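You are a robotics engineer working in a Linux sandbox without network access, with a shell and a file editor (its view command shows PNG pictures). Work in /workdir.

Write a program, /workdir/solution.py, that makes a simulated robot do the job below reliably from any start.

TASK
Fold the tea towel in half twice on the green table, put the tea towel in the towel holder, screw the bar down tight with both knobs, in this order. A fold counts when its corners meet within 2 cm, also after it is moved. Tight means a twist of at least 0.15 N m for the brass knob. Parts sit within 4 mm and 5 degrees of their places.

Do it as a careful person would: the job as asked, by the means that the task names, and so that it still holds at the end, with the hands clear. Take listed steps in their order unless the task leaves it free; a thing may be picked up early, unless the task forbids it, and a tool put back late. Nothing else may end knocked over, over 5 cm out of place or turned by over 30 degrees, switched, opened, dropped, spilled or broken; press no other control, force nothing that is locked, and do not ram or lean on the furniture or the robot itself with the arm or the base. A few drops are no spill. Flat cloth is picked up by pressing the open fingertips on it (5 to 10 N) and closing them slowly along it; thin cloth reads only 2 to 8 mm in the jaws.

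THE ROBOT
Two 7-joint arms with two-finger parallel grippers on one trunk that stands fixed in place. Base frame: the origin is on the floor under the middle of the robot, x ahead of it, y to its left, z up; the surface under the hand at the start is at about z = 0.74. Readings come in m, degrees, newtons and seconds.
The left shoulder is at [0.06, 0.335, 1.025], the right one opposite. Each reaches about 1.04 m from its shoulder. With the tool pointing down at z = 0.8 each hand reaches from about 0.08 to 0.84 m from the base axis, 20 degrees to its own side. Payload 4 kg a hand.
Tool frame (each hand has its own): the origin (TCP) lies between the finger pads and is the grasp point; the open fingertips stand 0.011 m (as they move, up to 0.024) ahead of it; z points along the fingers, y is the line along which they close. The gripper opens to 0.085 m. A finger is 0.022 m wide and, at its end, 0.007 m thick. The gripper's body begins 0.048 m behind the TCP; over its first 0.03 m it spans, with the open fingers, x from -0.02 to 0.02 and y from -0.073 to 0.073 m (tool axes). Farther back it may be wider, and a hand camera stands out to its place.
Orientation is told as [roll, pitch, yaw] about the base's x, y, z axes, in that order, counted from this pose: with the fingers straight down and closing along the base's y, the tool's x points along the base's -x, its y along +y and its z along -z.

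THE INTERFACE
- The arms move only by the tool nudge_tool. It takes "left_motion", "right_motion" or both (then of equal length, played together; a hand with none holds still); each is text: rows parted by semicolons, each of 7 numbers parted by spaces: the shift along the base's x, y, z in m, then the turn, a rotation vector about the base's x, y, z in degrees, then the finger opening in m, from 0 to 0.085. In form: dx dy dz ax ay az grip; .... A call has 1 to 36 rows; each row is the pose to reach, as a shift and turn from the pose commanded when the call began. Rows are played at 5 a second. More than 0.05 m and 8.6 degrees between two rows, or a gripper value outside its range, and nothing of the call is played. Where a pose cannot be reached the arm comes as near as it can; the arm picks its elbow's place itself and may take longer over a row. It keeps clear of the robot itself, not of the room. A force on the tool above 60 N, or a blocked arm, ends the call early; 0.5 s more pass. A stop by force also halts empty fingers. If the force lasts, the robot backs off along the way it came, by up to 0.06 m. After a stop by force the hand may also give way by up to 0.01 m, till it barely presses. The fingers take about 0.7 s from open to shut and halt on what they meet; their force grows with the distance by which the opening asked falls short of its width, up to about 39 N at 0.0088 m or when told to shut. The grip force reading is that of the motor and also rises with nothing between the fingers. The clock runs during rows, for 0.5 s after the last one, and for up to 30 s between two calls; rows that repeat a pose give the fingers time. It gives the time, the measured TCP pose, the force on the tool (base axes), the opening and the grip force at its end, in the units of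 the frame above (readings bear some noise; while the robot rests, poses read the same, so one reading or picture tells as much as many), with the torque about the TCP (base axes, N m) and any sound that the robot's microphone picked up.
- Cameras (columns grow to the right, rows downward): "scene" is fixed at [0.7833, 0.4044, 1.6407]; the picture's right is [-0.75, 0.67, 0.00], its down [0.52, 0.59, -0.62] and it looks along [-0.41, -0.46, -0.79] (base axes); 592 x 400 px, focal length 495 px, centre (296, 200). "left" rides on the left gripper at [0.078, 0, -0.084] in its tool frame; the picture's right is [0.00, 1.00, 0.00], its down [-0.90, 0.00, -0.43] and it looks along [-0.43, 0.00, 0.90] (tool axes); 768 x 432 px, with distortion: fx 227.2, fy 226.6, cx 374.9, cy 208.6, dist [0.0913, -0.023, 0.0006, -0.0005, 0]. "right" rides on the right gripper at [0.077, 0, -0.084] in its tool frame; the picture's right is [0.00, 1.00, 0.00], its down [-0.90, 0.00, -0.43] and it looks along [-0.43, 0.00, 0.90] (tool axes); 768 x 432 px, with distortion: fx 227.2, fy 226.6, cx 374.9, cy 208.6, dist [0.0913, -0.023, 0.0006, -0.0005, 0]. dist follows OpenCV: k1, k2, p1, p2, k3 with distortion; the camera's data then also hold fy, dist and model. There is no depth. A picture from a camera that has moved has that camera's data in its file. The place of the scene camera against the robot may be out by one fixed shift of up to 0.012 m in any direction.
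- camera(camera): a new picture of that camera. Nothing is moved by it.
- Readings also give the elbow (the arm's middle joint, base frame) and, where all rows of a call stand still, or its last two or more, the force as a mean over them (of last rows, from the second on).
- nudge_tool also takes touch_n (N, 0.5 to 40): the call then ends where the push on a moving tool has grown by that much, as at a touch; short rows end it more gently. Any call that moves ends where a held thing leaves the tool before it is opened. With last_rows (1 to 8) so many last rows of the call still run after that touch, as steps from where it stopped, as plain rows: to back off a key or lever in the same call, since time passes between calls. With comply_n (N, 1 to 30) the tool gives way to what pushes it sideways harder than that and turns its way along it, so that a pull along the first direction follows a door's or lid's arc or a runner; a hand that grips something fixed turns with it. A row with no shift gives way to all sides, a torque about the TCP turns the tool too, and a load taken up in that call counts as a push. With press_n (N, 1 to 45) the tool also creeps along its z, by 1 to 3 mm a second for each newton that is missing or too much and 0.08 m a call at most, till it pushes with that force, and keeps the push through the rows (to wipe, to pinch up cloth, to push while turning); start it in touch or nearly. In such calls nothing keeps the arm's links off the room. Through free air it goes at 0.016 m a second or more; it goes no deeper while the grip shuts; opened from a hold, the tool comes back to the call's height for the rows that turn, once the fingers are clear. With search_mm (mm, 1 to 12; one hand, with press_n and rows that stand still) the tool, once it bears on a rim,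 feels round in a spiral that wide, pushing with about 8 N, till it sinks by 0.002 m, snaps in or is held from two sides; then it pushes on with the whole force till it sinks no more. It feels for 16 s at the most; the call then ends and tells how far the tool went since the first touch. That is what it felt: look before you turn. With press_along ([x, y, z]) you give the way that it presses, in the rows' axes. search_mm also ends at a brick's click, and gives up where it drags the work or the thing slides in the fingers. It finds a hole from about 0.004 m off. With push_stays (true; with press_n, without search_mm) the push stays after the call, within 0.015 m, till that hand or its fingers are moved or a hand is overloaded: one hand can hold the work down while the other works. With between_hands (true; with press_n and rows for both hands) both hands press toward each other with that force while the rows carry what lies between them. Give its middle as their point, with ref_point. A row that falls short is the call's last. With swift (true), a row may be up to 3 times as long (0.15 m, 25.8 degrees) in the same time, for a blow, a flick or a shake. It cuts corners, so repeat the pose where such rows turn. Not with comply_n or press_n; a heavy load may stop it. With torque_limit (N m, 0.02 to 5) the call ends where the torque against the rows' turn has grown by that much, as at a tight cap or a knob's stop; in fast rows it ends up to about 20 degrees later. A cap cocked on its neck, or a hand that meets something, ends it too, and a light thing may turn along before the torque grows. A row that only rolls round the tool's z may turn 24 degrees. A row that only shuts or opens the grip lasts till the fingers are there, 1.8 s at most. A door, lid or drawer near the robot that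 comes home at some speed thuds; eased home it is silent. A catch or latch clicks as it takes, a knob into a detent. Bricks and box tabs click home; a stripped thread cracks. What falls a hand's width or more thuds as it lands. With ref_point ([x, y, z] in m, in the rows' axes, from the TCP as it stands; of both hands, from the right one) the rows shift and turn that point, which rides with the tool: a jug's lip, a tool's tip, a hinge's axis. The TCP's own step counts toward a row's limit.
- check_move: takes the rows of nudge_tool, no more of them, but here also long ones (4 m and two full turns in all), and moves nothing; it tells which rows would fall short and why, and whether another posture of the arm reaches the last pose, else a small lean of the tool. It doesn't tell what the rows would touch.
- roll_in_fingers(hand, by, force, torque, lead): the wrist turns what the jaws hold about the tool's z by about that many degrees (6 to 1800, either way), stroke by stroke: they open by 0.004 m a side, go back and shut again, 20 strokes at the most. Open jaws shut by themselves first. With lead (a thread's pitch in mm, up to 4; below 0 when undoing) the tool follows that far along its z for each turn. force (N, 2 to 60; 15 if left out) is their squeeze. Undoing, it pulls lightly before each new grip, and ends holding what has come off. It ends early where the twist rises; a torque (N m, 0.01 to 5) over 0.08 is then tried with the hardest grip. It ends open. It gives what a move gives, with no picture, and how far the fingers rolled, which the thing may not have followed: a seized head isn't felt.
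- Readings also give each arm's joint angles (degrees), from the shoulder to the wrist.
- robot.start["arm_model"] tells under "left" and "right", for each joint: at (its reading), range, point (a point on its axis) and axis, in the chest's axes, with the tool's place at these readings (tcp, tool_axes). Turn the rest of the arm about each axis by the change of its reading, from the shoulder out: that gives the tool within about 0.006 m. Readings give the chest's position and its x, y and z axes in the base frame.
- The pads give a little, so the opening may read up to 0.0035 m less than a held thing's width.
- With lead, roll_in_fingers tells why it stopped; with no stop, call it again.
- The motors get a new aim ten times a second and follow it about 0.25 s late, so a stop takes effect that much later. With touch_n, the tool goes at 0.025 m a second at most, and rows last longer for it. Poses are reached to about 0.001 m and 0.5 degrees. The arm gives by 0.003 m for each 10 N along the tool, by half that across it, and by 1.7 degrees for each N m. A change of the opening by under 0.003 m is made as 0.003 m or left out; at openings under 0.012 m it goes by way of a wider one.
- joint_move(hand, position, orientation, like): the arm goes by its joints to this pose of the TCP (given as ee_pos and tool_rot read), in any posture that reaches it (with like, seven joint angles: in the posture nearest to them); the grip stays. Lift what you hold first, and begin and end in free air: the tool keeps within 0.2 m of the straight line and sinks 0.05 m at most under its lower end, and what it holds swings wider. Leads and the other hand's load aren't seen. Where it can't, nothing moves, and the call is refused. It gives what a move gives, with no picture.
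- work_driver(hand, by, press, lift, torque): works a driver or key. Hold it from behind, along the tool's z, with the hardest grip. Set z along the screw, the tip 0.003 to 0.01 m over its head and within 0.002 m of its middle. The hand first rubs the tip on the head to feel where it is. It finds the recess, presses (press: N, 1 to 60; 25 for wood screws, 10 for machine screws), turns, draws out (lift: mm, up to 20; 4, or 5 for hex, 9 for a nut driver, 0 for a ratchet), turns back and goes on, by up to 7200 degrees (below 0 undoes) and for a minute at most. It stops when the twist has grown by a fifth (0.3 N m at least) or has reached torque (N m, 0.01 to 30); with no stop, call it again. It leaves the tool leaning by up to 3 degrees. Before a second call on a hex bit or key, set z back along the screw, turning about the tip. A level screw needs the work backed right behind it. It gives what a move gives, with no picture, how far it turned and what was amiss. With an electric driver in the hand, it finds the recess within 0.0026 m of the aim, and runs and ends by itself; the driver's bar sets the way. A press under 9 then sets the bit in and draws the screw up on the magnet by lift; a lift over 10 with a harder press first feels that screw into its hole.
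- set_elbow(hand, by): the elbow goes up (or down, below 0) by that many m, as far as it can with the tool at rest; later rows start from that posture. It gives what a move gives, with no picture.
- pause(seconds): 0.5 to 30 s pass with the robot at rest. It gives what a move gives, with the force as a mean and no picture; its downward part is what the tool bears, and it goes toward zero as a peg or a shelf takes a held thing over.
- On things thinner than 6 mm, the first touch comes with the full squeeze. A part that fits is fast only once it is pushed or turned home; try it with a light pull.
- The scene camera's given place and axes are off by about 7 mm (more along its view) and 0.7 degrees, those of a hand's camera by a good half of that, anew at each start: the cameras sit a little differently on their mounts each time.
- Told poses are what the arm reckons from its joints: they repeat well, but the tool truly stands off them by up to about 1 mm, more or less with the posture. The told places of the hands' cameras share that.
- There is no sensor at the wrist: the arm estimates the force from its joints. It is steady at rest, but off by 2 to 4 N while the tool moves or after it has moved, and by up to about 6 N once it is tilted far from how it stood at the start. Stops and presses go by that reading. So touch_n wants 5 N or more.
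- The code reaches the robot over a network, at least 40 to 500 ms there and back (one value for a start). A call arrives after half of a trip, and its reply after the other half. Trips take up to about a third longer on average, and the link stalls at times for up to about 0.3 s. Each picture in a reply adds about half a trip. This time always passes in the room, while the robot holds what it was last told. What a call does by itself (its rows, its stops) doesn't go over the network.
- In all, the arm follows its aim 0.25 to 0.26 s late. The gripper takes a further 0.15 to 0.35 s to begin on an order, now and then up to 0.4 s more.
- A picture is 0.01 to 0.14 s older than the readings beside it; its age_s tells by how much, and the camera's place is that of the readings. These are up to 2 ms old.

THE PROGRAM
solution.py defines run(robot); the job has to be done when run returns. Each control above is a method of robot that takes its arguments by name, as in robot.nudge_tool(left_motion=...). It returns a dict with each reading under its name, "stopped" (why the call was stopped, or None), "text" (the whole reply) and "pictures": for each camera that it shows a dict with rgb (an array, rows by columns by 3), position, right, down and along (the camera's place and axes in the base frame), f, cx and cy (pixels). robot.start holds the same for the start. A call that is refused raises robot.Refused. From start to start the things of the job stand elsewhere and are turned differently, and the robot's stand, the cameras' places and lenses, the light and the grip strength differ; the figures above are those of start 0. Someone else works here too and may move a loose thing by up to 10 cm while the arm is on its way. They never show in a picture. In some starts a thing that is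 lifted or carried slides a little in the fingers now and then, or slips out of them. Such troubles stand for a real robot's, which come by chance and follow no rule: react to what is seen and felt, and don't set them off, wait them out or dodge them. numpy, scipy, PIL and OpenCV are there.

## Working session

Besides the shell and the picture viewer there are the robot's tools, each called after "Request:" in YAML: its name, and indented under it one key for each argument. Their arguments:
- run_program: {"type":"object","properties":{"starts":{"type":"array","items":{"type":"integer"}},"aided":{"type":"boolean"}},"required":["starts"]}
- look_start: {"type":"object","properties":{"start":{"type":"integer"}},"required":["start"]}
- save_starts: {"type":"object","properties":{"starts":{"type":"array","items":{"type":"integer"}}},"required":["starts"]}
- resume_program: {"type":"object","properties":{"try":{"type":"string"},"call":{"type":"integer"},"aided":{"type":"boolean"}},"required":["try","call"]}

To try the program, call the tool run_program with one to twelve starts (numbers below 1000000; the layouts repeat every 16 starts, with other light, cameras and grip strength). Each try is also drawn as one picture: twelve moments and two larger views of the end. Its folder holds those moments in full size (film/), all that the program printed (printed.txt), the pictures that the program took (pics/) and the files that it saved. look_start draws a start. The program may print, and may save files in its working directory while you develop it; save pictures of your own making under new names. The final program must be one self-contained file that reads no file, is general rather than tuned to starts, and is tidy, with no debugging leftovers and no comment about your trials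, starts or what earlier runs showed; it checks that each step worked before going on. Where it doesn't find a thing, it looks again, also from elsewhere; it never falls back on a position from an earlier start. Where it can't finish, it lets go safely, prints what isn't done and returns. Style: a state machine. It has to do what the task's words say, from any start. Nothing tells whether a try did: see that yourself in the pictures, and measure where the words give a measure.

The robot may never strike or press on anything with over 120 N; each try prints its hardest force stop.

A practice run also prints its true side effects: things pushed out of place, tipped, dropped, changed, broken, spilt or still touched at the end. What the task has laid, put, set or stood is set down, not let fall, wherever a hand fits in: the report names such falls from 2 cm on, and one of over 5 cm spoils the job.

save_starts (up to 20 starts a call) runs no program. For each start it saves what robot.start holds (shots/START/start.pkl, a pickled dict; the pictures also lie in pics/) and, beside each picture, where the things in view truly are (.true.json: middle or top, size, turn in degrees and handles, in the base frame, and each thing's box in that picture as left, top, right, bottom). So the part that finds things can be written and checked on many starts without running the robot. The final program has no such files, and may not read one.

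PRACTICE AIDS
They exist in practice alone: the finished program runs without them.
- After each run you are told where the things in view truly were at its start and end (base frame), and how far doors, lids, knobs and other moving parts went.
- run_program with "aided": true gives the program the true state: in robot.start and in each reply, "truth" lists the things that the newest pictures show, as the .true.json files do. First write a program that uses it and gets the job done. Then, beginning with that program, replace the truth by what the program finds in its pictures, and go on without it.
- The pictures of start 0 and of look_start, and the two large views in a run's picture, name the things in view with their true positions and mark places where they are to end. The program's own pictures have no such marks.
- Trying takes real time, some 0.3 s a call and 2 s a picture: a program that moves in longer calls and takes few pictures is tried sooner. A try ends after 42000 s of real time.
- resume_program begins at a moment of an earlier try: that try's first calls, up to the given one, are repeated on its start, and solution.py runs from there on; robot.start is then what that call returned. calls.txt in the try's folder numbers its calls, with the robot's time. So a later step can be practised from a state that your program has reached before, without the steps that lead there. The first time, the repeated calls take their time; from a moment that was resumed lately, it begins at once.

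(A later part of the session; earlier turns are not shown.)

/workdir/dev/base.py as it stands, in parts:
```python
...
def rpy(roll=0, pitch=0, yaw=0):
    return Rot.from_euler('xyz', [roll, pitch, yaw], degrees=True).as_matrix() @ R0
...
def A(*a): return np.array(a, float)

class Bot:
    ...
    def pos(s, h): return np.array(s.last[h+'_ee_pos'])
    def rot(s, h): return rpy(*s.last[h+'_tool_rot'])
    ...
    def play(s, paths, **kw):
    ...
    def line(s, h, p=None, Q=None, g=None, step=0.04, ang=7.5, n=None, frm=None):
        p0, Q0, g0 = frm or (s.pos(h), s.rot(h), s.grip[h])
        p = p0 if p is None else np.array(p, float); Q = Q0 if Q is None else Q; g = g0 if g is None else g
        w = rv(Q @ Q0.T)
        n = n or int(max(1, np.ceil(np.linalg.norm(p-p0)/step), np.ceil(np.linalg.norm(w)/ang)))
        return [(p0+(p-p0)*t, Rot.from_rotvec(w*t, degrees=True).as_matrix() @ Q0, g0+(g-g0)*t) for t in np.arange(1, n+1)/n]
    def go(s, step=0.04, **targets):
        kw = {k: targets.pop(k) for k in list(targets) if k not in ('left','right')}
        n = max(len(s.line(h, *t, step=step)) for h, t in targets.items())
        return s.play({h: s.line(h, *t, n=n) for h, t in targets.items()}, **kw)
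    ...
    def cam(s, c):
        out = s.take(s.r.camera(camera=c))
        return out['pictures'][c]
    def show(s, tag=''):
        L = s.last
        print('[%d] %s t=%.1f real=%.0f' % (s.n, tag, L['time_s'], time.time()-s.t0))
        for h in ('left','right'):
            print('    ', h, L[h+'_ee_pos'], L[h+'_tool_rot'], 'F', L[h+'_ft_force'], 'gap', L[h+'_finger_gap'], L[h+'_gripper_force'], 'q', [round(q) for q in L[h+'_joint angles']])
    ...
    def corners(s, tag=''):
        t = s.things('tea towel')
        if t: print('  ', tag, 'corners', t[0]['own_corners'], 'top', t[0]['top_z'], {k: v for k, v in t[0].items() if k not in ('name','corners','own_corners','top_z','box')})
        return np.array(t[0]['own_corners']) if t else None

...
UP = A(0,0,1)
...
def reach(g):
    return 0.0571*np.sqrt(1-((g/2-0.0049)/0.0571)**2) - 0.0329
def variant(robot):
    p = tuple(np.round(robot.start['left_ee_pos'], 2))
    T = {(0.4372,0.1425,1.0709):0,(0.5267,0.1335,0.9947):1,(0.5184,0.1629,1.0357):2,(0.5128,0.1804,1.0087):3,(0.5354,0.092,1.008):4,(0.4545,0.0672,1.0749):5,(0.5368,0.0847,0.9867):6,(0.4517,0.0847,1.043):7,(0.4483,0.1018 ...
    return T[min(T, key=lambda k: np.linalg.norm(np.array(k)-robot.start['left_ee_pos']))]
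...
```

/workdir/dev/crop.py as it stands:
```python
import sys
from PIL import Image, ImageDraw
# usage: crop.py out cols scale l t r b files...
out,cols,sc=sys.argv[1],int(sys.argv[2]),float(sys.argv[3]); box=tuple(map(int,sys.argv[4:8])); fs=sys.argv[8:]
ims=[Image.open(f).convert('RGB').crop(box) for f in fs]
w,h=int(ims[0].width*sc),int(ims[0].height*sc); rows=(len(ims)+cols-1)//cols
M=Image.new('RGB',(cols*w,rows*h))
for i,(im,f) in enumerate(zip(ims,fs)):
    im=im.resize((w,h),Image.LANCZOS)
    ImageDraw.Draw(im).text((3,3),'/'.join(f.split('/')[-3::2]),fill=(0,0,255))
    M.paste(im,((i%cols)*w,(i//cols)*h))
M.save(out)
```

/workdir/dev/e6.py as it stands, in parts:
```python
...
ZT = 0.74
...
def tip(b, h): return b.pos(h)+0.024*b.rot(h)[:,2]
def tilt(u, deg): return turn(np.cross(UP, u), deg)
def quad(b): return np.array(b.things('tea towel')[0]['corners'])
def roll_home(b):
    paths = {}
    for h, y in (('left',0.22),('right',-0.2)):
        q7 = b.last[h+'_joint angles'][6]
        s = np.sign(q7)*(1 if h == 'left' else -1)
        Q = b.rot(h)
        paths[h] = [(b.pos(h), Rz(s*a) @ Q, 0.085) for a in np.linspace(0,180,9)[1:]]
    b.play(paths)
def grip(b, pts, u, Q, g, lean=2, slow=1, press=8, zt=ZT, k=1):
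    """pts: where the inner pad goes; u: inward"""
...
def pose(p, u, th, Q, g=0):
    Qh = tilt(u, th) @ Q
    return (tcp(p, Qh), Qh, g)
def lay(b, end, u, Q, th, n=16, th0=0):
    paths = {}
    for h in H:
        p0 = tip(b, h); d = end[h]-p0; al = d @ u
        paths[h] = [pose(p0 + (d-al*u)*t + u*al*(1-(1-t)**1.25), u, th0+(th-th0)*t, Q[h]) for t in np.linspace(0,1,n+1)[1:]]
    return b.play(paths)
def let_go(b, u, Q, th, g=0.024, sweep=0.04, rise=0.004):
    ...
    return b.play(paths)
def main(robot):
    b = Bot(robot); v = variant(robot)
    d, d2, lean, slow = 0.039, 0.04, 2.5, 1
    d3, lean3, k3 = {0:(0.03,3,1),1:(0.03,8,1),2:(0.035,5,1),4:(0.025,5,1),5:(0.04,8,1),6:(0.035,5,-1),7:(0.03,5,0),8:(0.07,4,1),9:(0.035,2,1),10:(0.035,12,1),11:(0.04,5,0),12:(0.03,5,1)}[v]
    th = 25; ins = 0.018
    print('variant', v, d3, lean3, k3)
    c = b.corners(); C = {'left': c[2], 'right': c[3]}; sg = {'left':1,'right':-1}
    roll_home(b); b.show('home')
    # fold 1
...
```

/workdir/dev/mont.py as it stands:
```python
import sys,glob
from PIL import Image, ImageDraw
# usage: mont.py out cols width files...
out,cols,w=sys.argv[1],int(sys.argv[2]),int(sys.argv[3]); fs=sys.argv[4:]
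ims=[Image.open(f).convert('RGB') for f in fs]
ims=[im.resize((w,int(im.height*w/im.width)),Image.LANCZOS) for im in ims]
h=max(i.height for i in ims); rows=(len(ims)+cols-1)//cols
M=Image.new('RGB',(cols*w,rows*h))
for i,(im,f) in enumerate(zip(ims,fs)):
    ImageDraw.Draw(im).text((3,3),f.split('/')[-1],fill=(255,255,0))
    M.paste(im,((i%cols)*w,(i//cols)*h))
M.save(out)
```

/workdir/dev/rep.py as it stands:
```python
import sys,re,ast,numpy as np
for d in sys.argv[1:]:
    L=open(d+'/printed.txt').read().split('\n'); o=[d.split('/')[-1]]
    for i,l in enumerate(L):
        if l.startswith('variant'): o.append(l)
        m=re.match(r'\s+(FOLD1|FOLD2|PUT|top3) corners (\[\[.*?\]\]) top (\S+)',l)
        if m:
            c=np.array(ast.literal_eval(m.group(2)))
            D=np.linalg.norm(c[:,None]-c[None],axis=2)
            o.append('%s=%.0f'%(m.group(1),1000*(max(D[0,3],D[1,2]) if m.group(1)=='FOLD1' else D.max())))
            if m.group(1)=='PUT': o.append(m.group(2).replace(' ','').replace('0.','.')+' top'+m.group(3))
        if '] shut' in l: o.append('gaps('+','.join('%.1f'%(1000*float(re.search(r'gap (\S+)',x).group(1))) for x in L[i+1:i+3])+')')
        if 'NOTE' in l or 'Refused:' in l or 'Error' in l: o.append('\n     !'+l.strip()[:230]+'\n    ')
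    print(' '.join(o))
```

```bash
cd /workdir; rm -f /tmp/m.png; d=runs/007_start0/pics; python3 dev/mont.py /tmp/m.png 3 512 $d/031_left.png $d/039_left.png $d/040_right.png $d/043_left.png $d/044_right.png $d/045_scene.png $d/051_left.png $d/054_left.png $d/055_right.png; python3 dev/rep.py runs/007_start{0,8,2}
```

```text
007_start0 variant 0 0.03 3 1 gaps(2.4,2.4) FOLD1=15 gaps(5.1,5.6) FOLD2=16 gaps(7.2,6.4) top3=33 
     !NOTE left hand out of reach, approached as far as the arm can: row 10 (row 10: joint 4 at its end (1 is at the shoulder); short by 0.003 m and 5.0 degrees)
     PUT=27 [[.623,-.329,.749],[.625,-.355,.757],[.626,-.356,.752],[.625,-.34,.75]] top0.768
007_start8 variant 8 0.07 4 1 gaps(2.3,2.3) FOLD1=18 gaps(5.9,2.6) FOLD2=19 gaps(6.9,6.9) top3=59 
     !NOTE left hand out of reach, approached as far as the arm can: row 9 (row 9: joint 4 at its end (1 is at the shoulder); short by 0.002 m and 4.0 degrees)
     PUT=32 [[.61,-.357,.749],[.616,-.326,.756],[.604,-.351,.752],[.614,-.339,.751]] top0.785
007_start2 variant 2 0.035 5 1 gaps(2.8,3.2) FOLD1=17 gaps(4.4,3.6) FOLD2=75 gaps(0.0,2.0) top3=91 
     !NOTE left hand out of reach, approached as far as the arm can: row 10 (row 10: joint 4 at its end (1 is at the shoulder); short by 0.002 m and 5.0 degrees)
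     PUT=64 [[.436,-.189,.75],[.452,-.251,.751],[.449,-.224,.749],[.432,-.193,.749]] top0.813
```

View /tmp/m.png

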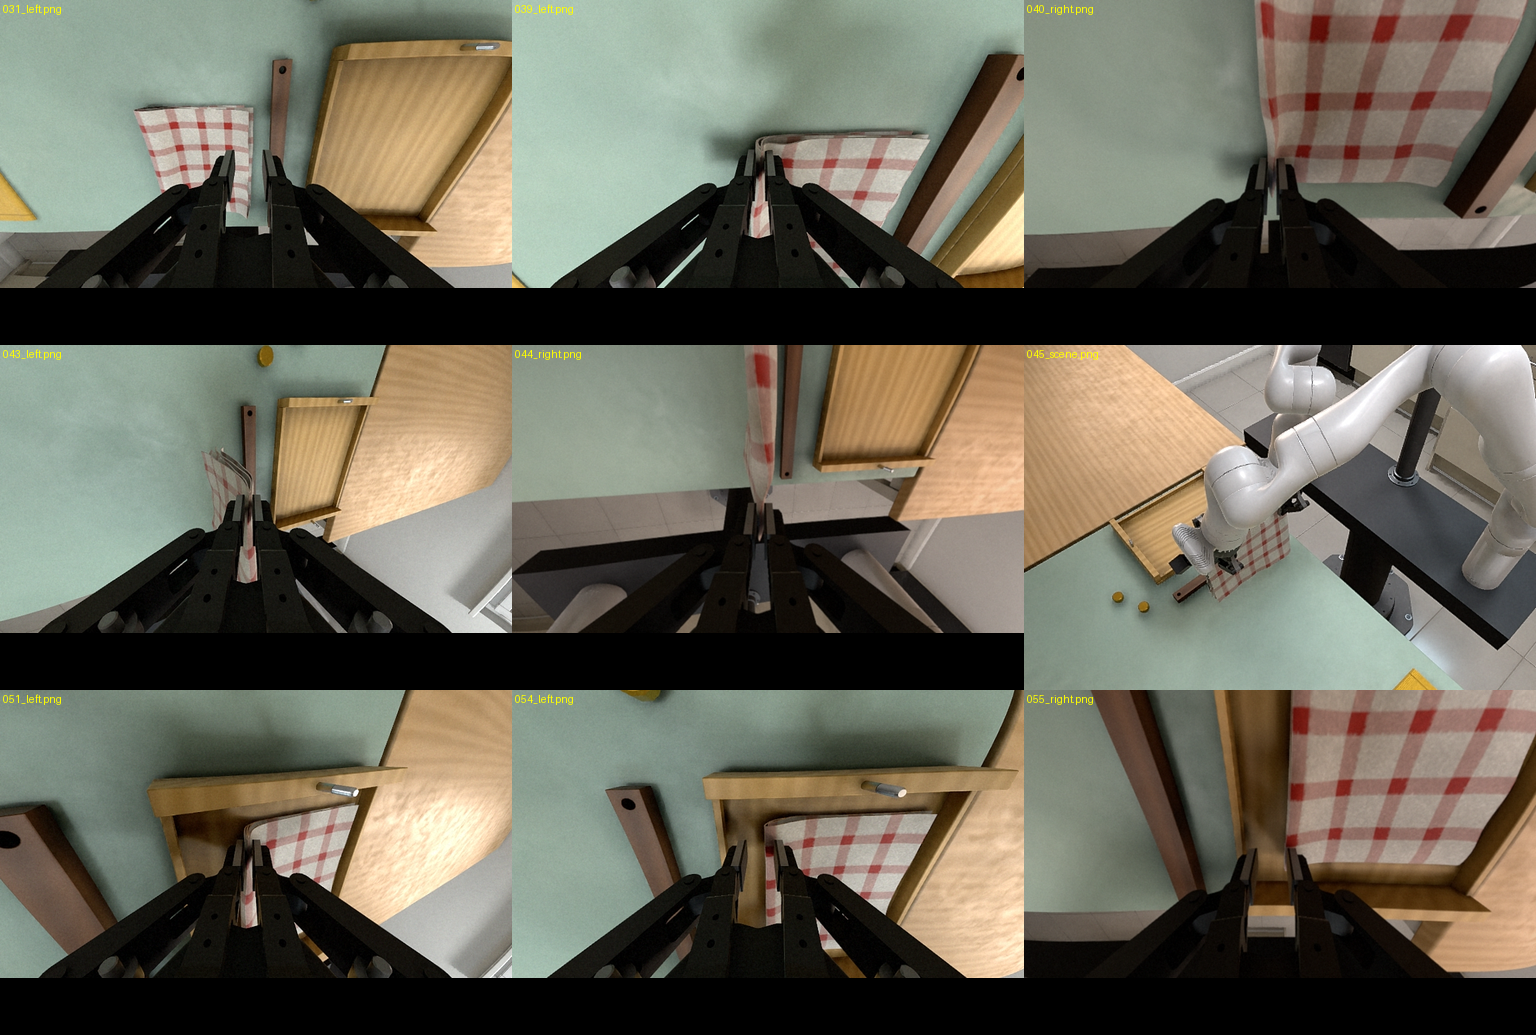

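```bash
cd /workdir; for s in 0 1 8 5; do echo == $s; grep -E "corners" runs/007_start$s/printed.txt | tail -7 | sed -E 's/\{.*//; s/0\.([0-9])/.\1/g; s/, /,/g'; done; grep -A2 -E "pressed|shut t" runs/007_start0/printed.txt | tail -7 | cut -c1-130; python3 -c "
import json;print(json.load(open('shots/0/pics/000_scene.true.json')))" 2>/dev/null | cut -c1-1800 || ls shots/0 shots/0/pics
```

```text
== 0
   laid2 corners [[.592,-.045,.741],[.59,-.008,.749],[.594,-.011,.755],[.596,-.044,.747]] top .768 
   FOLD2 corners [[.592,-.046,.741],[.59,-.052,.755],[.593,-.058,.743],[.596,-.045,.742]] top .764 
   shut corners [[.593,-.053,.741],[.593,-.061,.75],[.594,-.065,.743],[.597,-.052,.742]] top .763 
   top3 corners [[.59,-.006,.779],[.595,-.038,.785],[.595,-.029,.776],[.59,-.021,.775]] top .937 
   over corners [[.621,-.335,.75],[.627,-.388,.762],[.624,-.37,.763],[.622,-.346,.749]] top .909 
   laid3 corners [[.623,-.329,.749],[.625,-.355,.757],[.626,-.356,.752],[.625,-.34,.75]] top .775 
   PUT corners [[.623,-.329,.749],[.625,-.355,.757],[.626,-.356,.752],[.625,-.34,.75]] top .768 
== 1
   laid2 corners [[.592,-.048,.741],[.591,-.006,.75],[.595,-.01,.756],[.596,-.046,.75]] top .77 
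   FOLD2 corners [[.592,-.049,.741],[.589,-.046,.757],[.593,-.055,.742],[.597,-.047,.742]] top .767 
   shut corners [[.579,-.064,.741],[.584,-.041,.761],[.578,-.071,.743],[.583,-.064,.742]] top .768 
   top3 corners [[.563,-.028,.746],[.588,-.056,.799],[.558,-.045,.748],[.566,-.041,.749]] top .928 
   over corners [[.606,-.355,.751],[.625,-.414,.788],[.599,-.363,.749],[.61,-.363,.749]] top .903 
   laid3 corners [[.606,-.352,.749],[.627,-.33,.765],[.599,-.357,.749],[.613,-.354,.752]] top .784 
   PUT corners [[.606,-.352,.749],[.627,-.331,.763],[.599,-.357,.749],[.613,-.355,.752]] top .781 
== 8
   laid2 corners [[.594,-.047,.741],[.59,-.006,.75],[.596,-.01,.756],[.597,-.045,.752]] top .769 
   FOLD2 corners [[.594,-.047,.741],[.59,-.045,.758],[.595,-.055,.743],[.599,-.046,.743]] top .767 
   shut corners [[.604,-.047,.741],[.598,-.049,.758],[.604,-.057,.743],[.607,-.047,.743]] top .784 
   top3 corners [[.575,-.053,.769],[.591,-.079,.82],[.582,-.084,.788],[.577,-.07,.791]] top .945 
   over corners [[.609,-.349,.749],[.623,-.38,.802],[.612,-.379,.764],[.61,-.373,.767]] top .919 
   laid3 corners [[.61,-.357,.749],[.622,-.318,.756],[.613,-.345,.752],[.616,-.335,.751]] top .797 
   PUT corners [[.61,-.357,.749],[.616,-.326,.756],[.604,-.351,.752],[.614,-.339,.751]] top .785 
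== 5
   laid2 corners [[.597,-.054,.741],[.595,-.009,.75],[.6,-.013,.755],[.599,-.051,.753]] top .769 
   FOLD2 corners [[.596,-.055,.741],[.586,-.044,.762],[.597,-.06,.744],[.601,-.054,.743]] top .762 
   shut corners [[.591,-.068,.741],[.586,-.037,.763],[.59,-.074,.743],[.596,-.067,.743]] top .767 
   top3 corners [[.587,-.011,.745],[.59,-.073,.818],[.491,-.081,.742],[.534,-.073,.745]] top .927 
   over corners [[.613,-.338,.749],[.623,-.397,.797],[.495,-.266,.749],[.529,-.242,.749]] top .903 
   laid3 corners [[.607,-.333,.749],[.62,-.33,.761],[.496,-.266,.749],[.529,-.242,.749]] top .797 
   PUT corners [[.61,-.322,.749],[.62,-.328,.758],[.496,-.266,.749],[.529,-.242,.749]] top .794 
--
[29] pressed t=59.3 real=569
     left [0.5734, 0.0947, 0.766] [3.3, 0.2, -179.9] F [0.5, -1.8, 7.2] gap 0.04 1.0 q [28, 51, 10, 82, -15, 46, -12]
     right [0.3945, 0.0957, 0.7641] [3.2, 0.2, -179.9] F [0.0, -1.0, 7.0] gap 0.04 1.3 q [49, 51, -6, 82, 9, 49, -60]
[30] shut t=62.4 real=624
     left [0.5743, 0.0769, 0.7685] [3.3, 0.2, -179.9] F [0.3, 1.9, 8.4] gap 0.0072 15.1 q [30, 52, 10, 80, -15, 48, -14]
     right [0.3951, 0.0783, 0.7664] [2.6, 0.5, -179.9] F [1.5, 1.9, 7.7] gap 0.0064 11.2 q [48, 49, -6, 86, 10, 47, -59]
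{'time_s': 0.0, 'things': [{'name': 'tea towel', 'centre': [0.585, 0.08, 0.741], 'corners': [[0.366, 0.238, 0.741], [0.367, -0.077, 0.742], [0.802, -0.074, 0.741], [0.804, 0.237, 0.741]], 'top_z': 0.753, 'own_corners': [[0.802, -0.074, 0.741], [0.804, 0.237, 0.741], [0.366, 0.238, 0.741], [0.367, -0.077, 0.742]], 'lies_open': 0.99, 'box': [113, 224, 398, 400]}, {'name': 'green table', 'top': [0.675, 0.29, 0.74], 'size': [1.37, 0.69], 'yaw': 90.0}, {'name': 'towel holder', 'top': [0.515, -0.265, 0.748], 'size': [0.27, 0.206], 'yaw': -180.0}, {'name': 'holder bar', 'centre': [0.5, -0.097, 0.748], 'size': [0.306, 0.022, 0.016], 'yaw': -179.0, 'tilt': 0, 'foot_top_z': [0.74, 0.756], 'box': [172, 207, 293, 300]}, {'name': 'brass knob', 'centre': [0.718, -0.122, 0.749], 'size': [0.024, 0.023, 0.018], 'yaw': 95.0, 'tilt': 0, 'foot_top_z': [0.74, 0.758], 'box': [132, 297, 146, 311]}, {'name': 'brass knob', 'centre': [0.749, -0.182, 0.749], 'size': [0.024, 0.023, 0.018], 'yaw': 97.0, 'tilt': 0, 'foot_top_z': [0.74, 0.758], 'box': [102, 286, 116, 299]}, {'name': 'towel holder', 'centre': [0.515, -0.265, 0.772], 'size': [0.298, 0.218, 0.065], 'yaw': -180.0, 'tilt': 0, 'foot_top_z': [0.74, 0.805], 'box': [98, 141, 267, 279]}]}
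```

```bash
cd /workdir; rm -f /tmp/m.png; python3 dev/crop.py /tmp/m.png 4 1.6 290 130 530 290 runs/007_start{0,1,8,5}/pics/039_left.png runs/007_start{0,1,8,5}/pics/051_left.png
```

```text
Traceback (most recent call last):
  File "/workdir/dev/crop.py", line 5, in <module>
    ims=[Image.open(f).convert('RGB').crop(box) for f in fs]
         ~~~~~~~~~~^^^
FileNotFoundError: [Errno 2] No such file or directory: 'runs/007_start8/pics/039_left.png'
```

View /tmp/m.png

```text
The path /tmp/m.png does not exist. Please provide a valid path.
```

```bash
cd /workdir/dev; python3 - <<'E'
s=open('e6.py').read()
head=s[:s.index('def main(robot):')]
new='''
def grip2(b, pts, u, Q, g, t, press=10, slow=2, lmax=16, hs=H):
    """the inner pad stays on the cloth (t thick) at pts, the outer one scrapes the table"""
    lean = lambda gg: min(lmax, np.degrees(np.arcsin(min(1, t/(gg+0.007)))))
    def at(P, h, gg):
        Qh = tilt(u, -lean(gg)) @ Q[h]; out = -Qh[:,1]*np.sign(Qh[:,1] @ u)
        return P + out*gg/2 - Qh[:,2]*reach(gg), Qh
    P = {h: A(*pts[h][:2], ZT+t) for h in hs}
    b.go(**{h: (*at(P[h]+UP*0.05, h, g), g) for h in hs}); b.show('above')
    b.go(step=0.015, **{h: (*at(P[h]+UP*0.003, h, g), g) for h in hs})
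    b.play({h: b.line(h, n=7) for h in hs}, press_n=press); b.show('pressed')
    print('    torque', [b.last[h+'_wrist_torque'] for h in hs])
    G = list(np.linspace(g, 0, int(round(g/0.004))+1)); paths = {}
    for h in hs:
        p0, Q0 = b.pos(h), b.rot(h); pa, Qa = at(P[h], h, g)
        arm = np.interp(np.arange(1, (len(G)-1)*slow+4)/slow, np.arange(len(G)), G)
        cmd = [G[min(len(G)-1, (i+1)//slow+1)] for i in range(len(arm))]
        paths[h] = []
        for ga, gc in zip(arm, cmd):
            p, Qh = at(P[h], h, max(ga, 0.006))
            paths[h].append((p0+p-pa, Qh @ Qa.T @ Q0, gc))
    b.play(paths); b.show('shut'); b.corners('shut')
    return -lean(0.006)
def main(robot):
    b = Bot(robot); v = variant(robot)
    d, d2, lean, slow = 0.039, 0.04, 2.5, 1
    mode, t3, d3, ins = {0:('D',4,.04,.018),1:('D',5,.04,.036),2:('D',6,.04,.018),4:('D',7,.04,.036),5:('D',4,.06,.036),6:('D',5,.06,.018),7:('D',6,.06,.036),8:('D',7,.06,.018),
       9:('A',5,.04,.036),10:('A',6,.04,.018),11:('A',5,.06,.036),12:('A',6,.03,.018)}[v]
    th = 25
    print('variant', v, mode, t3, d3, ins)
    c = b.corners(); C = {'left': c[2], 'right': c[3]}; sg = {'left':1,'right':-1}
    roll_home(b); b.show('home')
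    # fold 1
    u = A(1,0,0); Q = {h: rpy(0,0,180+90*sg[h]) for h in H}
    grip(b, {h: C[h]+A(d,-ins*sg[h],0) for h in H}, u, Q, d+0.008, lean, slow)
    p = {h: tip(b,h) for h in H}; sh = 0.035
    o = b.play({h: [pose(A(p[h][0]+(0.31-p[h][0])*t*t, p[h][1]+sh*min(1,1.5*t), ZT+0.2*t), u, 0, Q[h]) for t in np.linspace(0,1,13)[1:]] + [pose(A(0.31+0.07*t, p[h][1]+sh, ZT+0.2), u, 0, Q[h]) for t in (0.25,0.5,0.75,1)] for h in H})
    c = b.corners('top')
    if o['stopped']: return
    far = {'left': c[1], 'right': c[0]}
    lay(b, {h: A(far[h][0]-d+0.006, far[h][1]-ins*sg[h], ZT+0.008) for h in H}, u, Q, th); b.show('laid'); b.corners('laid')
    let_go(b, u, Q, th); b.show('released'); c = b.corners('FOLD1')
    q = quad(b); print(q.tolist())
    # fold 2
    xn, xf = q[:,0].min(), min(c[1][0], c[2][0]); Q = {h: rpy(0,0,180) for h in H}; i2 = min(ins, 0.03); i1 = 0.018
    if mode == 'A':
        yl = max(c[1][1], c[2][1]); u = A(0,-1,0); pull = 0
        b.go(left=(A(xf-i2,yl-0.02,0.87), Q['left']), right=(A(xn+i1,0.0,0.87), Q['right']))
    else:
        yl = min(c[0][1], c[3][1]); u = A(0,1,0); pull = 0.07
        b.go(left=(A(xf-i2,0.2,0.87), Q['left']), right=(A(xn+i1,yl,0.87), Q['right']))
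    grip2(b, {'left': A(xf-i2, yl, 0)+u*d2, 'right': A(xn+i1, yl, 0)+u*d2}, u, Q, d2+0.008, 0.0028, press=8, lmax=8)
    p = {h: tip(b,h) for h in H}; L = 0.1565-d2
    if pull:
        o = b.play({h: [pose(p[h]-u*0.02*t+UP*(L+0.012)*t, u, 0, Q[h]) for t in np.linspace(0,1,9)[1:]] + [pose(p[h]-u*0.02+u*0.07*t+UP*(L+0.012), u, 0, Q[h]) for t in np.linspace(0,1,5)[1:]] for h in H})
    else:
        o = b.play({h: [pose(p[h]+u*L*t**1.4+UP*(L+0.012)*t, u, 0, Q[h]) for t in np.linspace(0,1,11)[1:]] for h in H})
    b.show('top2'); c = b.corners('top2')
    if o['stopped']: return
    low = (c[0]+c[3])/2 if mode == 'A' else (c[1]+c[2])/2
    dx = low[0]-i2-p['left'][0]; th2 = 25 if mode == 'A' else 18
    lay(b, {h: A(p[h][0]+dx, low[1], ZT+0.011)-u*(d2-0.003) for h in H}, u, Q, th2, n=12); b.show('laid2'); b.corners('laid2')
    let_go(b, u, Q, th2); b.show('released'); b.cam('left'); b.cam('right'); c = b.corners('FOLD2')
    q = quad(b); print(q.tolist())
    # transfer
    xn, xf = q[:,0].min(), c[:,0].min()
    ui = A(0,-1,0); ye = q[:,1].max() if mode == 'A' else c[:,1].max()
    grip2(b, {'right': A(xn+i1, ye, 0)+ui*d3, 'left': A(xf-i2, ye, 0)+ui*d3}, ui, Q, d3+0.01, t3/1000)
    b.cam('left'); b.cam('right')
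    p = {h: tip(b,h) for h in H}; L = 0.1565-d3+0.005; u = A(0,1,0)
    TH = {'left': 52, 'right': 25}
    o = b.play({h: [pose(p[h]+ui*0.08*t+UP*(L+0.05)*t, u, 16+(TH[h]-16)*t*t*0.3, Q[h]) for t in np.linspace(0,1,11)[1:]] for h in H})
    b.show('top3'); b.cam('left'); b.cam('right'); c = b.corners('top3')
    if o['stopped']: return
    X = {'left': 0.515+0.109-i2}; X['right'] = X['left']-(p['left'][0]-p['right'][0]); y0 = -0.365 if mode == 'A' else -0.35
    b.go(step=0.03, **{h: pose(A(X[h], y0, ZT+L+0.05), u, TH[h], Q[h]) for h in H})
    b.go(step=0.015, **{h: pose(A(X[h], y0, 0.748+L+0.012), u, TH[h], Q[h]) for h in H}); b.show('over'); b.corners('over')
    paths = {}
    for h in H:
        p0 = tip(b, h); dd = A(X[h], -0.187-d3+0.006+(0.012 if mode == 'A' else 0), 0.748+0.010)-p0; al = dd @ u
        paths[h] = [pose(p0 + (dd-al*u)*t + u*al*(1-(1-t)**1.25), u, TH[h]+(th-TH[h])*t, Q[h]) for t in np.linspace(0,1,13)[1:]]
    b.play(paths); b.show('laid3'); b.cam('left'); b.corners('laid3')
    let_go(b, u, Q, th, sweep=d3-0.01, rise=0.008); b.show('released'); b.cam('left'); b.cam('right'); c = b.corners('PUT')
    print(quad(b).tolist())
'''
open('e7.py','w').write(head+new)
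E
cat base.py e7.py > ../solution.py; python3 -c "import ast;ast.parse(open('../solution.py').read())"; python3 -c "
import numpy as np
g=0.048;slow=2
G = list(np.linspace(g, 0, int(round(g/0.004))+1))
arm = np.interp(np.arange(1, (len(G)-1)*slow+4)/slow, np.arange(len(G)), G)
print(np.round(arm*1000),[round(1000*G[min(len(G)-1, (i+1)//slow+1)]) for i in range(len(arm))])"
```

```text
[46. 44. 42. 40. 38. 36. 34. 32. 30. 28. 26. 24. 22. 20. 18. 16. 14. 12.
 10.  8.  6.  4.  2.  0.  0.  0.  0.] [44, 40, 40, 36, 36, 32, 32, 28, 28, 24, 24, 20, 20, 16, 16, 12, 12, 8, 8, 4, 4, 0, 0, 0, 0, 0, 0]
```

```bash
cd /workdir/dev; sed -i 's/press=8, lmax=8/press=8, lmax=7/' e7.py; cat base.py e7.py > ../solution.py
```

```text
(no output)
```

Request:
run_program:
  starts: [0,1,2,4,5,6,7,8,9,10,11,12]
  aided: true

```text
start 0: the program ran to its end; ended at 89 s after 34 calls; force stops 0; side effects: none; picture: runs/008_start0/film.png
truly, at the start (base frame, m): tea towel middle [0.585, 0.08, 0.741], its own corners [[0.802, -0.074, 0.741], [0.804, 0.237, 0.741], [0.366, 0.238, 0.741], [0.367, -0.077, 0.742]], 99% lying open; green table top [0.675, 0.29, 0.74], turned 90.0 degrees; towel holder top [0.515, -0.265, 0.748], turned -180.0 degrees; holder bar middle [0.5, -0.097, 0.748], turned -179.0 degrees; brass knob middle [0.718, -0.122, 0.749], turned 95.0 degrees; brass knob middle [0.749, -0.182, 0.749], turned 97.0 degrees; towel holder middle [0.515, -0.265, 0.772], turned -180.0 degrees
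truly, at the end (base frame, m): tea towel middle [0.529, -0.284, 0.758], its own corners [[0.625, -0.194, 0.756], [0.621, -0.304, 0.75], [0.633, -0.219, 0.749], [0.633, -0.192, 0.754]], 26% lying open; towel holder top [0.515, -0.265, 0.748], turned -180.0 degrees; holder bar middle [0.5, -0.097, 0.748], turned -179.0 degrees; brass knob middle [0.718, -0.122, 0.749], turned 95.0 degrees; brass knob middle [0.749, -0.182, 0.749], turned 97.0 degrees; towel holder middle [0.515, -0.265, 0.772], turned -180.0 degrees

start 1: the program ran to its end; ended at 90 s after 34 calls; force stops 0; side effects: none; picture: runs/008_start1/film.png
truly, at the start (base frame, m): tea towel middle [0.585, 0.08, 0.741], its own corners [[0.802, -0.074, 0.741], [0.804, 0.237, 0.741], [0.366, 0.238, 0.741], [0.367, -0.077, 0.742]], 99% lying open; green table top [0.675, 0.29, 0.74], turned 90.0 degrees; towel holder top [0.515, -0.265, 0.748], turned -180.0 degrees; holder bar middle [0.517, -0.117, 0.748], turned 177.0 degrees; brass knob middle [0.743, -0.156, 0.749], turned 117.0 degrees; brass knob middle [0.714, -0.248, 0.749], turned 73.0 degrees; towel holder middle [0.515, -0.265, 0.772], turned -180.0 degrees
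truly, at the end (base frame, m): tea towel middle [0.512, -0.285, 0.756], its own corners [[0.627, -0.195, 0.755], [0.505, -0.277, 0.749], [0.623, -0.218, 0.749], [0.628, -0.211, 0.751]], 27% lying open; green table top [0.675, 0.29, 0.74], turned 90.0 degrees; towel holder top [0.515, -0.265, 0.748], turned -180.0 degrees; holder bar middle [0.517, -0.117, 0.748], turned 177.0 degrees; brass knob middle [0.743, -0.156, 0.749], turned 117.0 degrees; brass knob middle [0.714, -0.248, 0.749], turned 73.0 degrees; towel holder middle [0.515, -0.265, 0.772], turned -180.0 degrees; filter leaflet middle [0.648, -0.15, 0.533], turned -90.0 degrees

start 2: the program ran to its end; ended at 83 s after 34 calls; force stops 0; side effects: none; picture: runs/008_start2/film.png
truly, at the start (base frame, m): tea towel middle [0.585, 0.08, 0.741], its own corners [[0.802, -0.074, 0.741], [0.804, 0.237, 0.741], [0.366, 0.238, 0.741], [0.367, -0.077, 0.742]], 99% lying open; green table top [0.675, 0.29, 0.74], turned 90.0 degrees; towel holder top [0.515, -0.265, 0.748], turned -180.0 degrees; holder bar middle [0.543, -0.095, 0.748], turned -180.0 degrees; brass knob middle [0.77, -0.172, 0.749], turned 67.0 degrees; brass knob middle [0.745, -0.125, 0.749], turned 75.0 degrees; towel holder middle [0.515, -0.265, 0.772], turned -180.0 degrees
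truly, at the end (base frame, m): tea towel middle [0.54, -0.256, 0.753], its own corners [[0.627, -0.193, 0.754], [0.648, -0.173, 0.75], [0.649, -0.171, 0.753], [0.627, -0.195, 0.752]], 28% lying open; towel holder top [0.515, -0.265, 0.748], turned -180.0 degrees; holder bar middle [0.543, -0.095, 0.748], turned -180.0 degrees; brass knob middle [0.77, -0.172, 0.749], turned 67.0 degrees; brass knob middle [0.745, -0.125, 0.749], turned 75.0 degrees; towel holder middle [0.515, -0.265, 0.772], turned -180.0 degrees

start 4: the program ran to its end; ended at 97 s after 34 calls; force stops 0; side effects: none; picture: runs/008_start4/film.png
truly, at the start (base frame, m): tea towel middle [0.585, 0.08, 0.741], its own corners [[0.802, -0.074, 0.741], [0.804, 0.237, 0.741], [0.366, 0.238, 0.741], [0.367, -0.077, 0.742]], 99% lying open; green table top [0.675, 0.29, 0.74], turned 90.0 degrees; towel holder top [0.515, -0.265, 0.748], turned -180.0 degrees; holder bar middle [0.514, -0.119, 0.748], turned -178.0 degrees; brass knob middle [0.726, -0.111, 0.749], turned 80.0 degrees; brass knob middle [0.754, -0.249, 0.749], turned 66.0 degrees; towel holder middle [0.515, -0.265, 0.772], turned -180.0 degrees
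truly, at the end (base frame, m): tea towel middle [0.526, -0.275, 0.758], its own corners [[0.623, -0.201, 0.752], [0.622, -0.196, 0.749], [0.622, -0.237, 0.755], [0.625, -0.201, 0.75]], 24% lying open; green table top [0.675, 0.29, 0.74], turned 90.0 degrees; towel holder top [0.515, -0.265, 0.748], turned -180.0 degrees; holder bar middle [0.514, -0.119, 0.748], turned -178.0 degrees; brass knob middle [0.726, -0.111, 0.749], turned 80.0 degrees; brass knob middle [0.754, -0.249, 0.749], turned 66.0 degrees; towel holder middle [0.515, -0.265, 0.772], turned -180.0 degrees; filter leaflet middle [0.648, -0.15, 0.533], turned -90.0 degrees

start 5: the program ran to its end; ended at 91 s after 35 calls; force stops 0; side effects: none; picture: runs/008_start5/film.png
truly, at the start (base frame, m): tea towel middle [0.585, 0.08, 0.741], its own corners [[0.802, -0.074, 0.741], [0.804, 0.237, 0.741], [0.366, 0.238, 0.741], [0.367, -0.077, 0.742]], 99% lying open; green table top [0.675, 0.29, 0.74], turned 90.0 degrees; towel holder top [0.515, -0.265, 0.748], turned -180.0 degrees; holder bar middle [0.515, -0.109, 0.748], turned -176.0 degrees; brass knob middle [0.759, -0.148, 0.749], turned 118.0 degrees; brass knob middle [0.72, -0.228, 0.749], turned 94.0 degrees; towel holder middle [0.515, -0.265, 0.772], turned -180.0 degrees
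truly, at the end (base frame, m): tea towel middle [0.516, -0.284, 0.758], its own corners [[0.627, -0.202, 0.763], [0.499, -0.254, 0.749], [0.618, -0.197, 0.75], [0.62, -0.197, 0.761]], 25% lying open; green table top [0.675, 0.29, 0.74], turned 90.0 degrees; towel holder top [0.515, -0.265, 0.748], turned -180.0 degrees; holder bar middle [0.515, -0.109, 0.748], turned -176.0 degrees; brass knob middle [0.759, -0.148, 0.749], turned 118.0 degrees; brass knob middle [0.72, -0.228, 0.749], turned 94.0 degrees; towel holder middle [0.515, -0.265, 0.772], turned -180.0 degrees

start 6: the program ran to its end; ended at 91 s after 35 calls; force stops 0; side effects: tea towel is still touched; picture: runs/008_start6/film.png
truly, at the start (base frame, m): tea towel middle [0.585, 0.08, 0.741], its own corners [[0.802, -0.075, 0.741], [0.804, 0.236, 0.741], [0.366, 0.237, 0.741], [0.367, -0.077, 0.742]], 99% lying open; green table top [0.675, 0.29, 0.74], turned 90.0 degrees; towel holder top [0.515, -0.265, 0.748], turned -180.0 degrees; holder bar middle [0.595, -0.1, 0.748], turned 180.0 degrees; brass knob middle [0.758, -0.15, 0.749], turned 63.0 degrees; brass knob middle [0.765, -0.226, 0.749], turned 62.0 degrees; towel holder middle [0.515, -0.265, 0.772], turned -180.0 degrees
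truly, at the end (base frame, m): tea towel middle [0.534, -0.255, 0.758], its own corners [[0.627, -0.195, 0.787], [0.635, -0.217, 0.749], [0.64, -0.208, 0.75], [0.633, -0.188, 0.775]], 23% lying open; green table top [0.675, 0.29, 0.74], turned 90.0 degrees; towel holder top [0.515, -0.265, 0.748], turned -180.0 degrees; holder bar middle [0.595, -0.1, 0.748], turned 180.0 degrees; brass knob middle [0.758, -0.15, 0.749], turned 63.0 degrees; brass knob middle [0.765, -0.226, 0.749], turned 62.0 degrees; towel holder middle [0.515, -0.265, 0.772], turned -180.0 degrees; filter leaflet middle [0.648, -0.15, 0.533], turned -90.0 degrees

start 7: the program ran to its end; ended at 85 s after 35 calls; force stops 0; side effects: none; picture: runs/008_start7/film.png
truly, at the start (base frame, m): tea towel middle [0.585, 0.08, 0.741], its own corners [[0.802, -0.074, 0.741], [0.804, 0.237, 0.741], [0.366, 0.238, 0.741], [0.367, -0.077, 0.742]], 99% lying open; green table top [0.675, 0.29, 0.74], turned 90.0 degrees; towel holder top [0.515, -0.265, 0.748], turned -180.0 degrees; holder bar middle [0.5, -0.105, 0.748], turned -176.0 degrees; brass knob middle [0.695, -0.098, 0.749], turned 69.0 degrees; brass knob middle [0.712, -0.163, 0.749], turned 119.0 degrees; towel holder middle [0.515, -0.265, 0.772], turned -180.0 degrees
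truly, at the end (base frame, m): tea towel middle [0.519, -0.291, 0.758], its own corners [[0.615, -0.198, 0.762], [0.521, -0.236, 0.749], [0.616, -0.225, 0.749], [0.618, -0.207, 0.749]], 25% lying open; green table top [0.675, 0.29, 0.74], turned 90.0 degrees; towel holder top [0.515, -0.265, 0.748], turned -180.0 degrees; holder bar middle [0.5, -0.105, 0.748], turned -176.0 degrees; brass knob middle [0.695, -0.098, 0.749], turned 69.0 degrees; brass knob middle [0.712, -0.163, 0.749], turned 119.0 degrees; towel holder middle [0.515, -0.265, 0.772], turned -180.0 degrees

start 8: the program ran to its end; ended at 103 s after 35 calls; force stops 0; side effects: none; picture: runs/008_start8/film.png
truly, at the start (base frame, m): tea towel middle [0.585, 0.08, 0.741], its own corners [[0.802, -0.074, 0.741], [0.804, 0.237, 0.741], [0.366, 0.238, 0.741], [0.367, -0.077, 0.742]], 99% lying open; green table top [0.675, 0.29, 0.74], turned 90.0 degrees; towel holder top [0.515, -0.265, 0.748], turned -180.0 degrees; holder bar middle [0.523, -0.123, 0.748], turned -177.0 degrees; brass knob middle [0.709, -0.113, 0.749], turned 72.0 degrees; brass knob middle [0.7, -0.247, 0.749], turned 90.0 degrees; towel holder middle [0.515, -0.265, 0.772], turned -180.0 degrees
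truly, at the end (base frame, m): tea towel middle [0.518, -0.288, 0.758], its own corners [[0.618, -0.208, 0.772], [0.517, -0.24, 0.749], [0.625, -0.244, 0.749], [0.629, -0.209, 0.749]], 27% lying open; towel holder top [0.515, -0.265, 0.748], turned -180.0 degrees; holder bar middle [0.523, -0.123, 0.748], turned -177.0 degrees; brass knob middle [0.709, -0.113, 0.749], turned 72.0 degrees; brass knob middle [0.7, -0.247, 0.749], turned 90.0 degrees; towel holder middle [0.515, -0.265, 0.772], turned -180.0 degrees

start 9: the program ran to its end; ended at 76 s after 34 calls; force stops 0; side effects: none; picture: runs/008_start9/film.png
truly, at the start (base frame, m): tea towel middle [0.585, 0.08, 0.741], its own corners [[0.802, -0.074, 0.741], [0.804, 0.237, 0.741], [0.366, 0.238, 0.741], [0.367, -0.077, 0.742]], 99% lying open; green table top [0.675, 0.29, 0.74], turned 90.0 degrees; towel holder top [0.515, -0.265, 0.748], turned -180.0 degrees; holder bar middle [0.51, -0.115, 0.748], turned 176.0 degrees; brass knob middle [0.697, -0.125, 0.749], turned 91.0 degrees; brass knob middle [0.704, -0.26, 0.749], turned 120.0 degrees; towel holder middle [0.515, -0.265, 0.772], turned -180.0 degrees
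truly, at the end (base frame, m): tea towel middle [0.497, -0.275, 0.758], its own corners [[0.615, -0.342, 0.749], [0.629, -0.317, 0.753], [0.511, -0.286, 0.749], [0.517, -0.278, 0.749]], 28% lying open; green table top [0.675, 0.29, 0.74], turned 90.0 degrees; towel holder top [0.515, -0.265, 0.748], turned -180.0 degrees; holder bar middle [0.51, -0.115, 0.748], turned 176.0 degrees; brass knob middle [0.697, -0.125, 0.749], turned 91.0 degrees; brass knob middle [0.704, -0.26, 0.749], turned 120.0 degrees; towel holder middle [0.515, -0.265, 0.772], turned -180.0 degrees

start 10: the program ran to its end; ended at 82 s after 34 calls; force stops 0; side effects: tea towel is still touched; picture: runs/008_start10/film.png
truly, at the start (base frame, m): tea towel middle [0.585, 0.08, 0.741], its own corners [[0.802, -0.074, 0.741], [0.804, 0.237, 0.741], [0.366, 0.238, 0.741], [0.367, -0.077, 0.742]], 99% lying open; green table top [0.675, 0.29, 0.74], turned 90.0 degrees; towel holder top [0.515, -0.265, 0.748], turned -180.0 degrees; holder bar middle [0.52, -0.095, 0.748], turned 179.0 degrees; brass knob middle [0.736, -0.152, 0.749], turned 123.0 degrees; brass knob middle [0.731, -0.215, 0.749], turned 84.0 degrees; towel holder middle [0.515, -0.265, 0.772], turned -180.0 degrees
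truly, at the end (base frame, m): tea towel middle [0.502, -0.275, 0.765], its own corners [[0.622, -0.347, 0.749], [0.617, -0.332, 0.758], [0.497, -0.277, 0.749], [0.532, -0.259, 0.749]], 26% lying open; green table top [0.675, 0.29, 0.74], turned 90.0 degrees; towel holder top [0.515, -0.265, 0.748], turned -180.0 degrees; holder bar middle [0.52, -0.095, 0.748], turned 179.0 degrees; brass knob middle [0.736, -0.152, 0.749], turned 123.0 degrees; brass knob middle [0.731, -0.215, 0.749], turned 84.0 degrees; towel holder middle [0.515, -0.265, 0.772], turned -180.0 degrees

start 11: the program ran to its end; ended at 84 s after 35 calls; force stops 0; side effects: none; picture: runs/008_start11/film.png
truly, at the start (base frame, m): tea towel middle [0.585, 0.08, 0.741], its own corners [[0.802, -0.075, 0.741], [0.804, 0.236, 0.741], [0.366, 0.237, 0.741], [0.367, -0.077, 0.742]], 99% lying open; green table top [0.675, 0.29, 0.74], turned 90.0 degrees; towel holder top [0.515, -0.265, 0.748], turned -180.0 degrees; holder bar middle [0.497, -0.12, 0.748], turned 176.0 degrees; brass knob middle [0.702, -0.129, 0.749], turned 77.0 degrees; brass knob middle [0.727, -0.228, 0.749], turned 67.0 degrees; towel holder middle [0.515, -0.265, 0.772], turned -180.0 degrees
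truly, at the end (base frame, m): tea towel middle [0.523, -0.269, 0.755], its own corners [[0.623, -0.341, 0.749], [0.63, -0.317, 0.761], [0.624, -0.332, 0.77], [0.623, -0.348, 0.756]], 27% lying open; towel holder top [0.515, -0.265, 0.748], turned -180.0 degrees; holder bar middle [0.497, -0.12, 0.748], turned 176.0 degrees; brass knob middle [0.702, -0.129, 0.749], turned 77.0 degrees; brass knob middle [0.727, -0.228, 0.749], turned 67.0 degrees; towel holder middle [0.515, -0.265, 0.772], turned -180.0 degrees

start 12: the program ran to its end; ended at 81 s after 34 calls; force stops 0; side effects: none; picture: runs/008_start12/film.png
truly, at the start (base frame, m): tea towel middle [0.585, 0.08, 0.741], its own corners [[0.802, -0.074, 0.741], [0.804, 0.237, 0.741], [0.366, 0.238, 0.741], [0.367, -0.077, 0.742]], 99% lying open; green table top [0.675, 0.29, 0.74], turned 90.0 degrees; towel holder top [0.515, -0.265, 0.748], turned -180.0 degrees; holder bar middle [0.508, -0.101, 0.748], turned 177.0 degrees; brass knob middle [0.73, -0.153, 0.749], turned 124.0 degrees; brass knob middle [0.77, -0.226, 0.749], turned 124.0 degrees; towel holder middle [0.515, -0.265, 0.772], turned -180.0 degrees
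truly, at the end (base frame, m): tea towel middle [0.523, -0.267, 0.752], its own corners [[0.629, -0.333, 0.749], [0.629, -0.333, 0.759], [0.63, -0.341, 0.752], [0.629, -0.338, 0.751]], 27% lying open; towel holder top [0.515, -0.265, 0.748], turned -180.0 degrees; holder bar middle [0.508, -0.101, 0.748], turned 177.0 degrees; brass knob middle [0.73, -0.153, 0.749], turned 124.0 degrees; brass knob middle [0.77, -0.226, 0.749], turned 124.0 degrees; towel holder middle [0.515, -0.265, 0.772], turned -180.0 degrees
```

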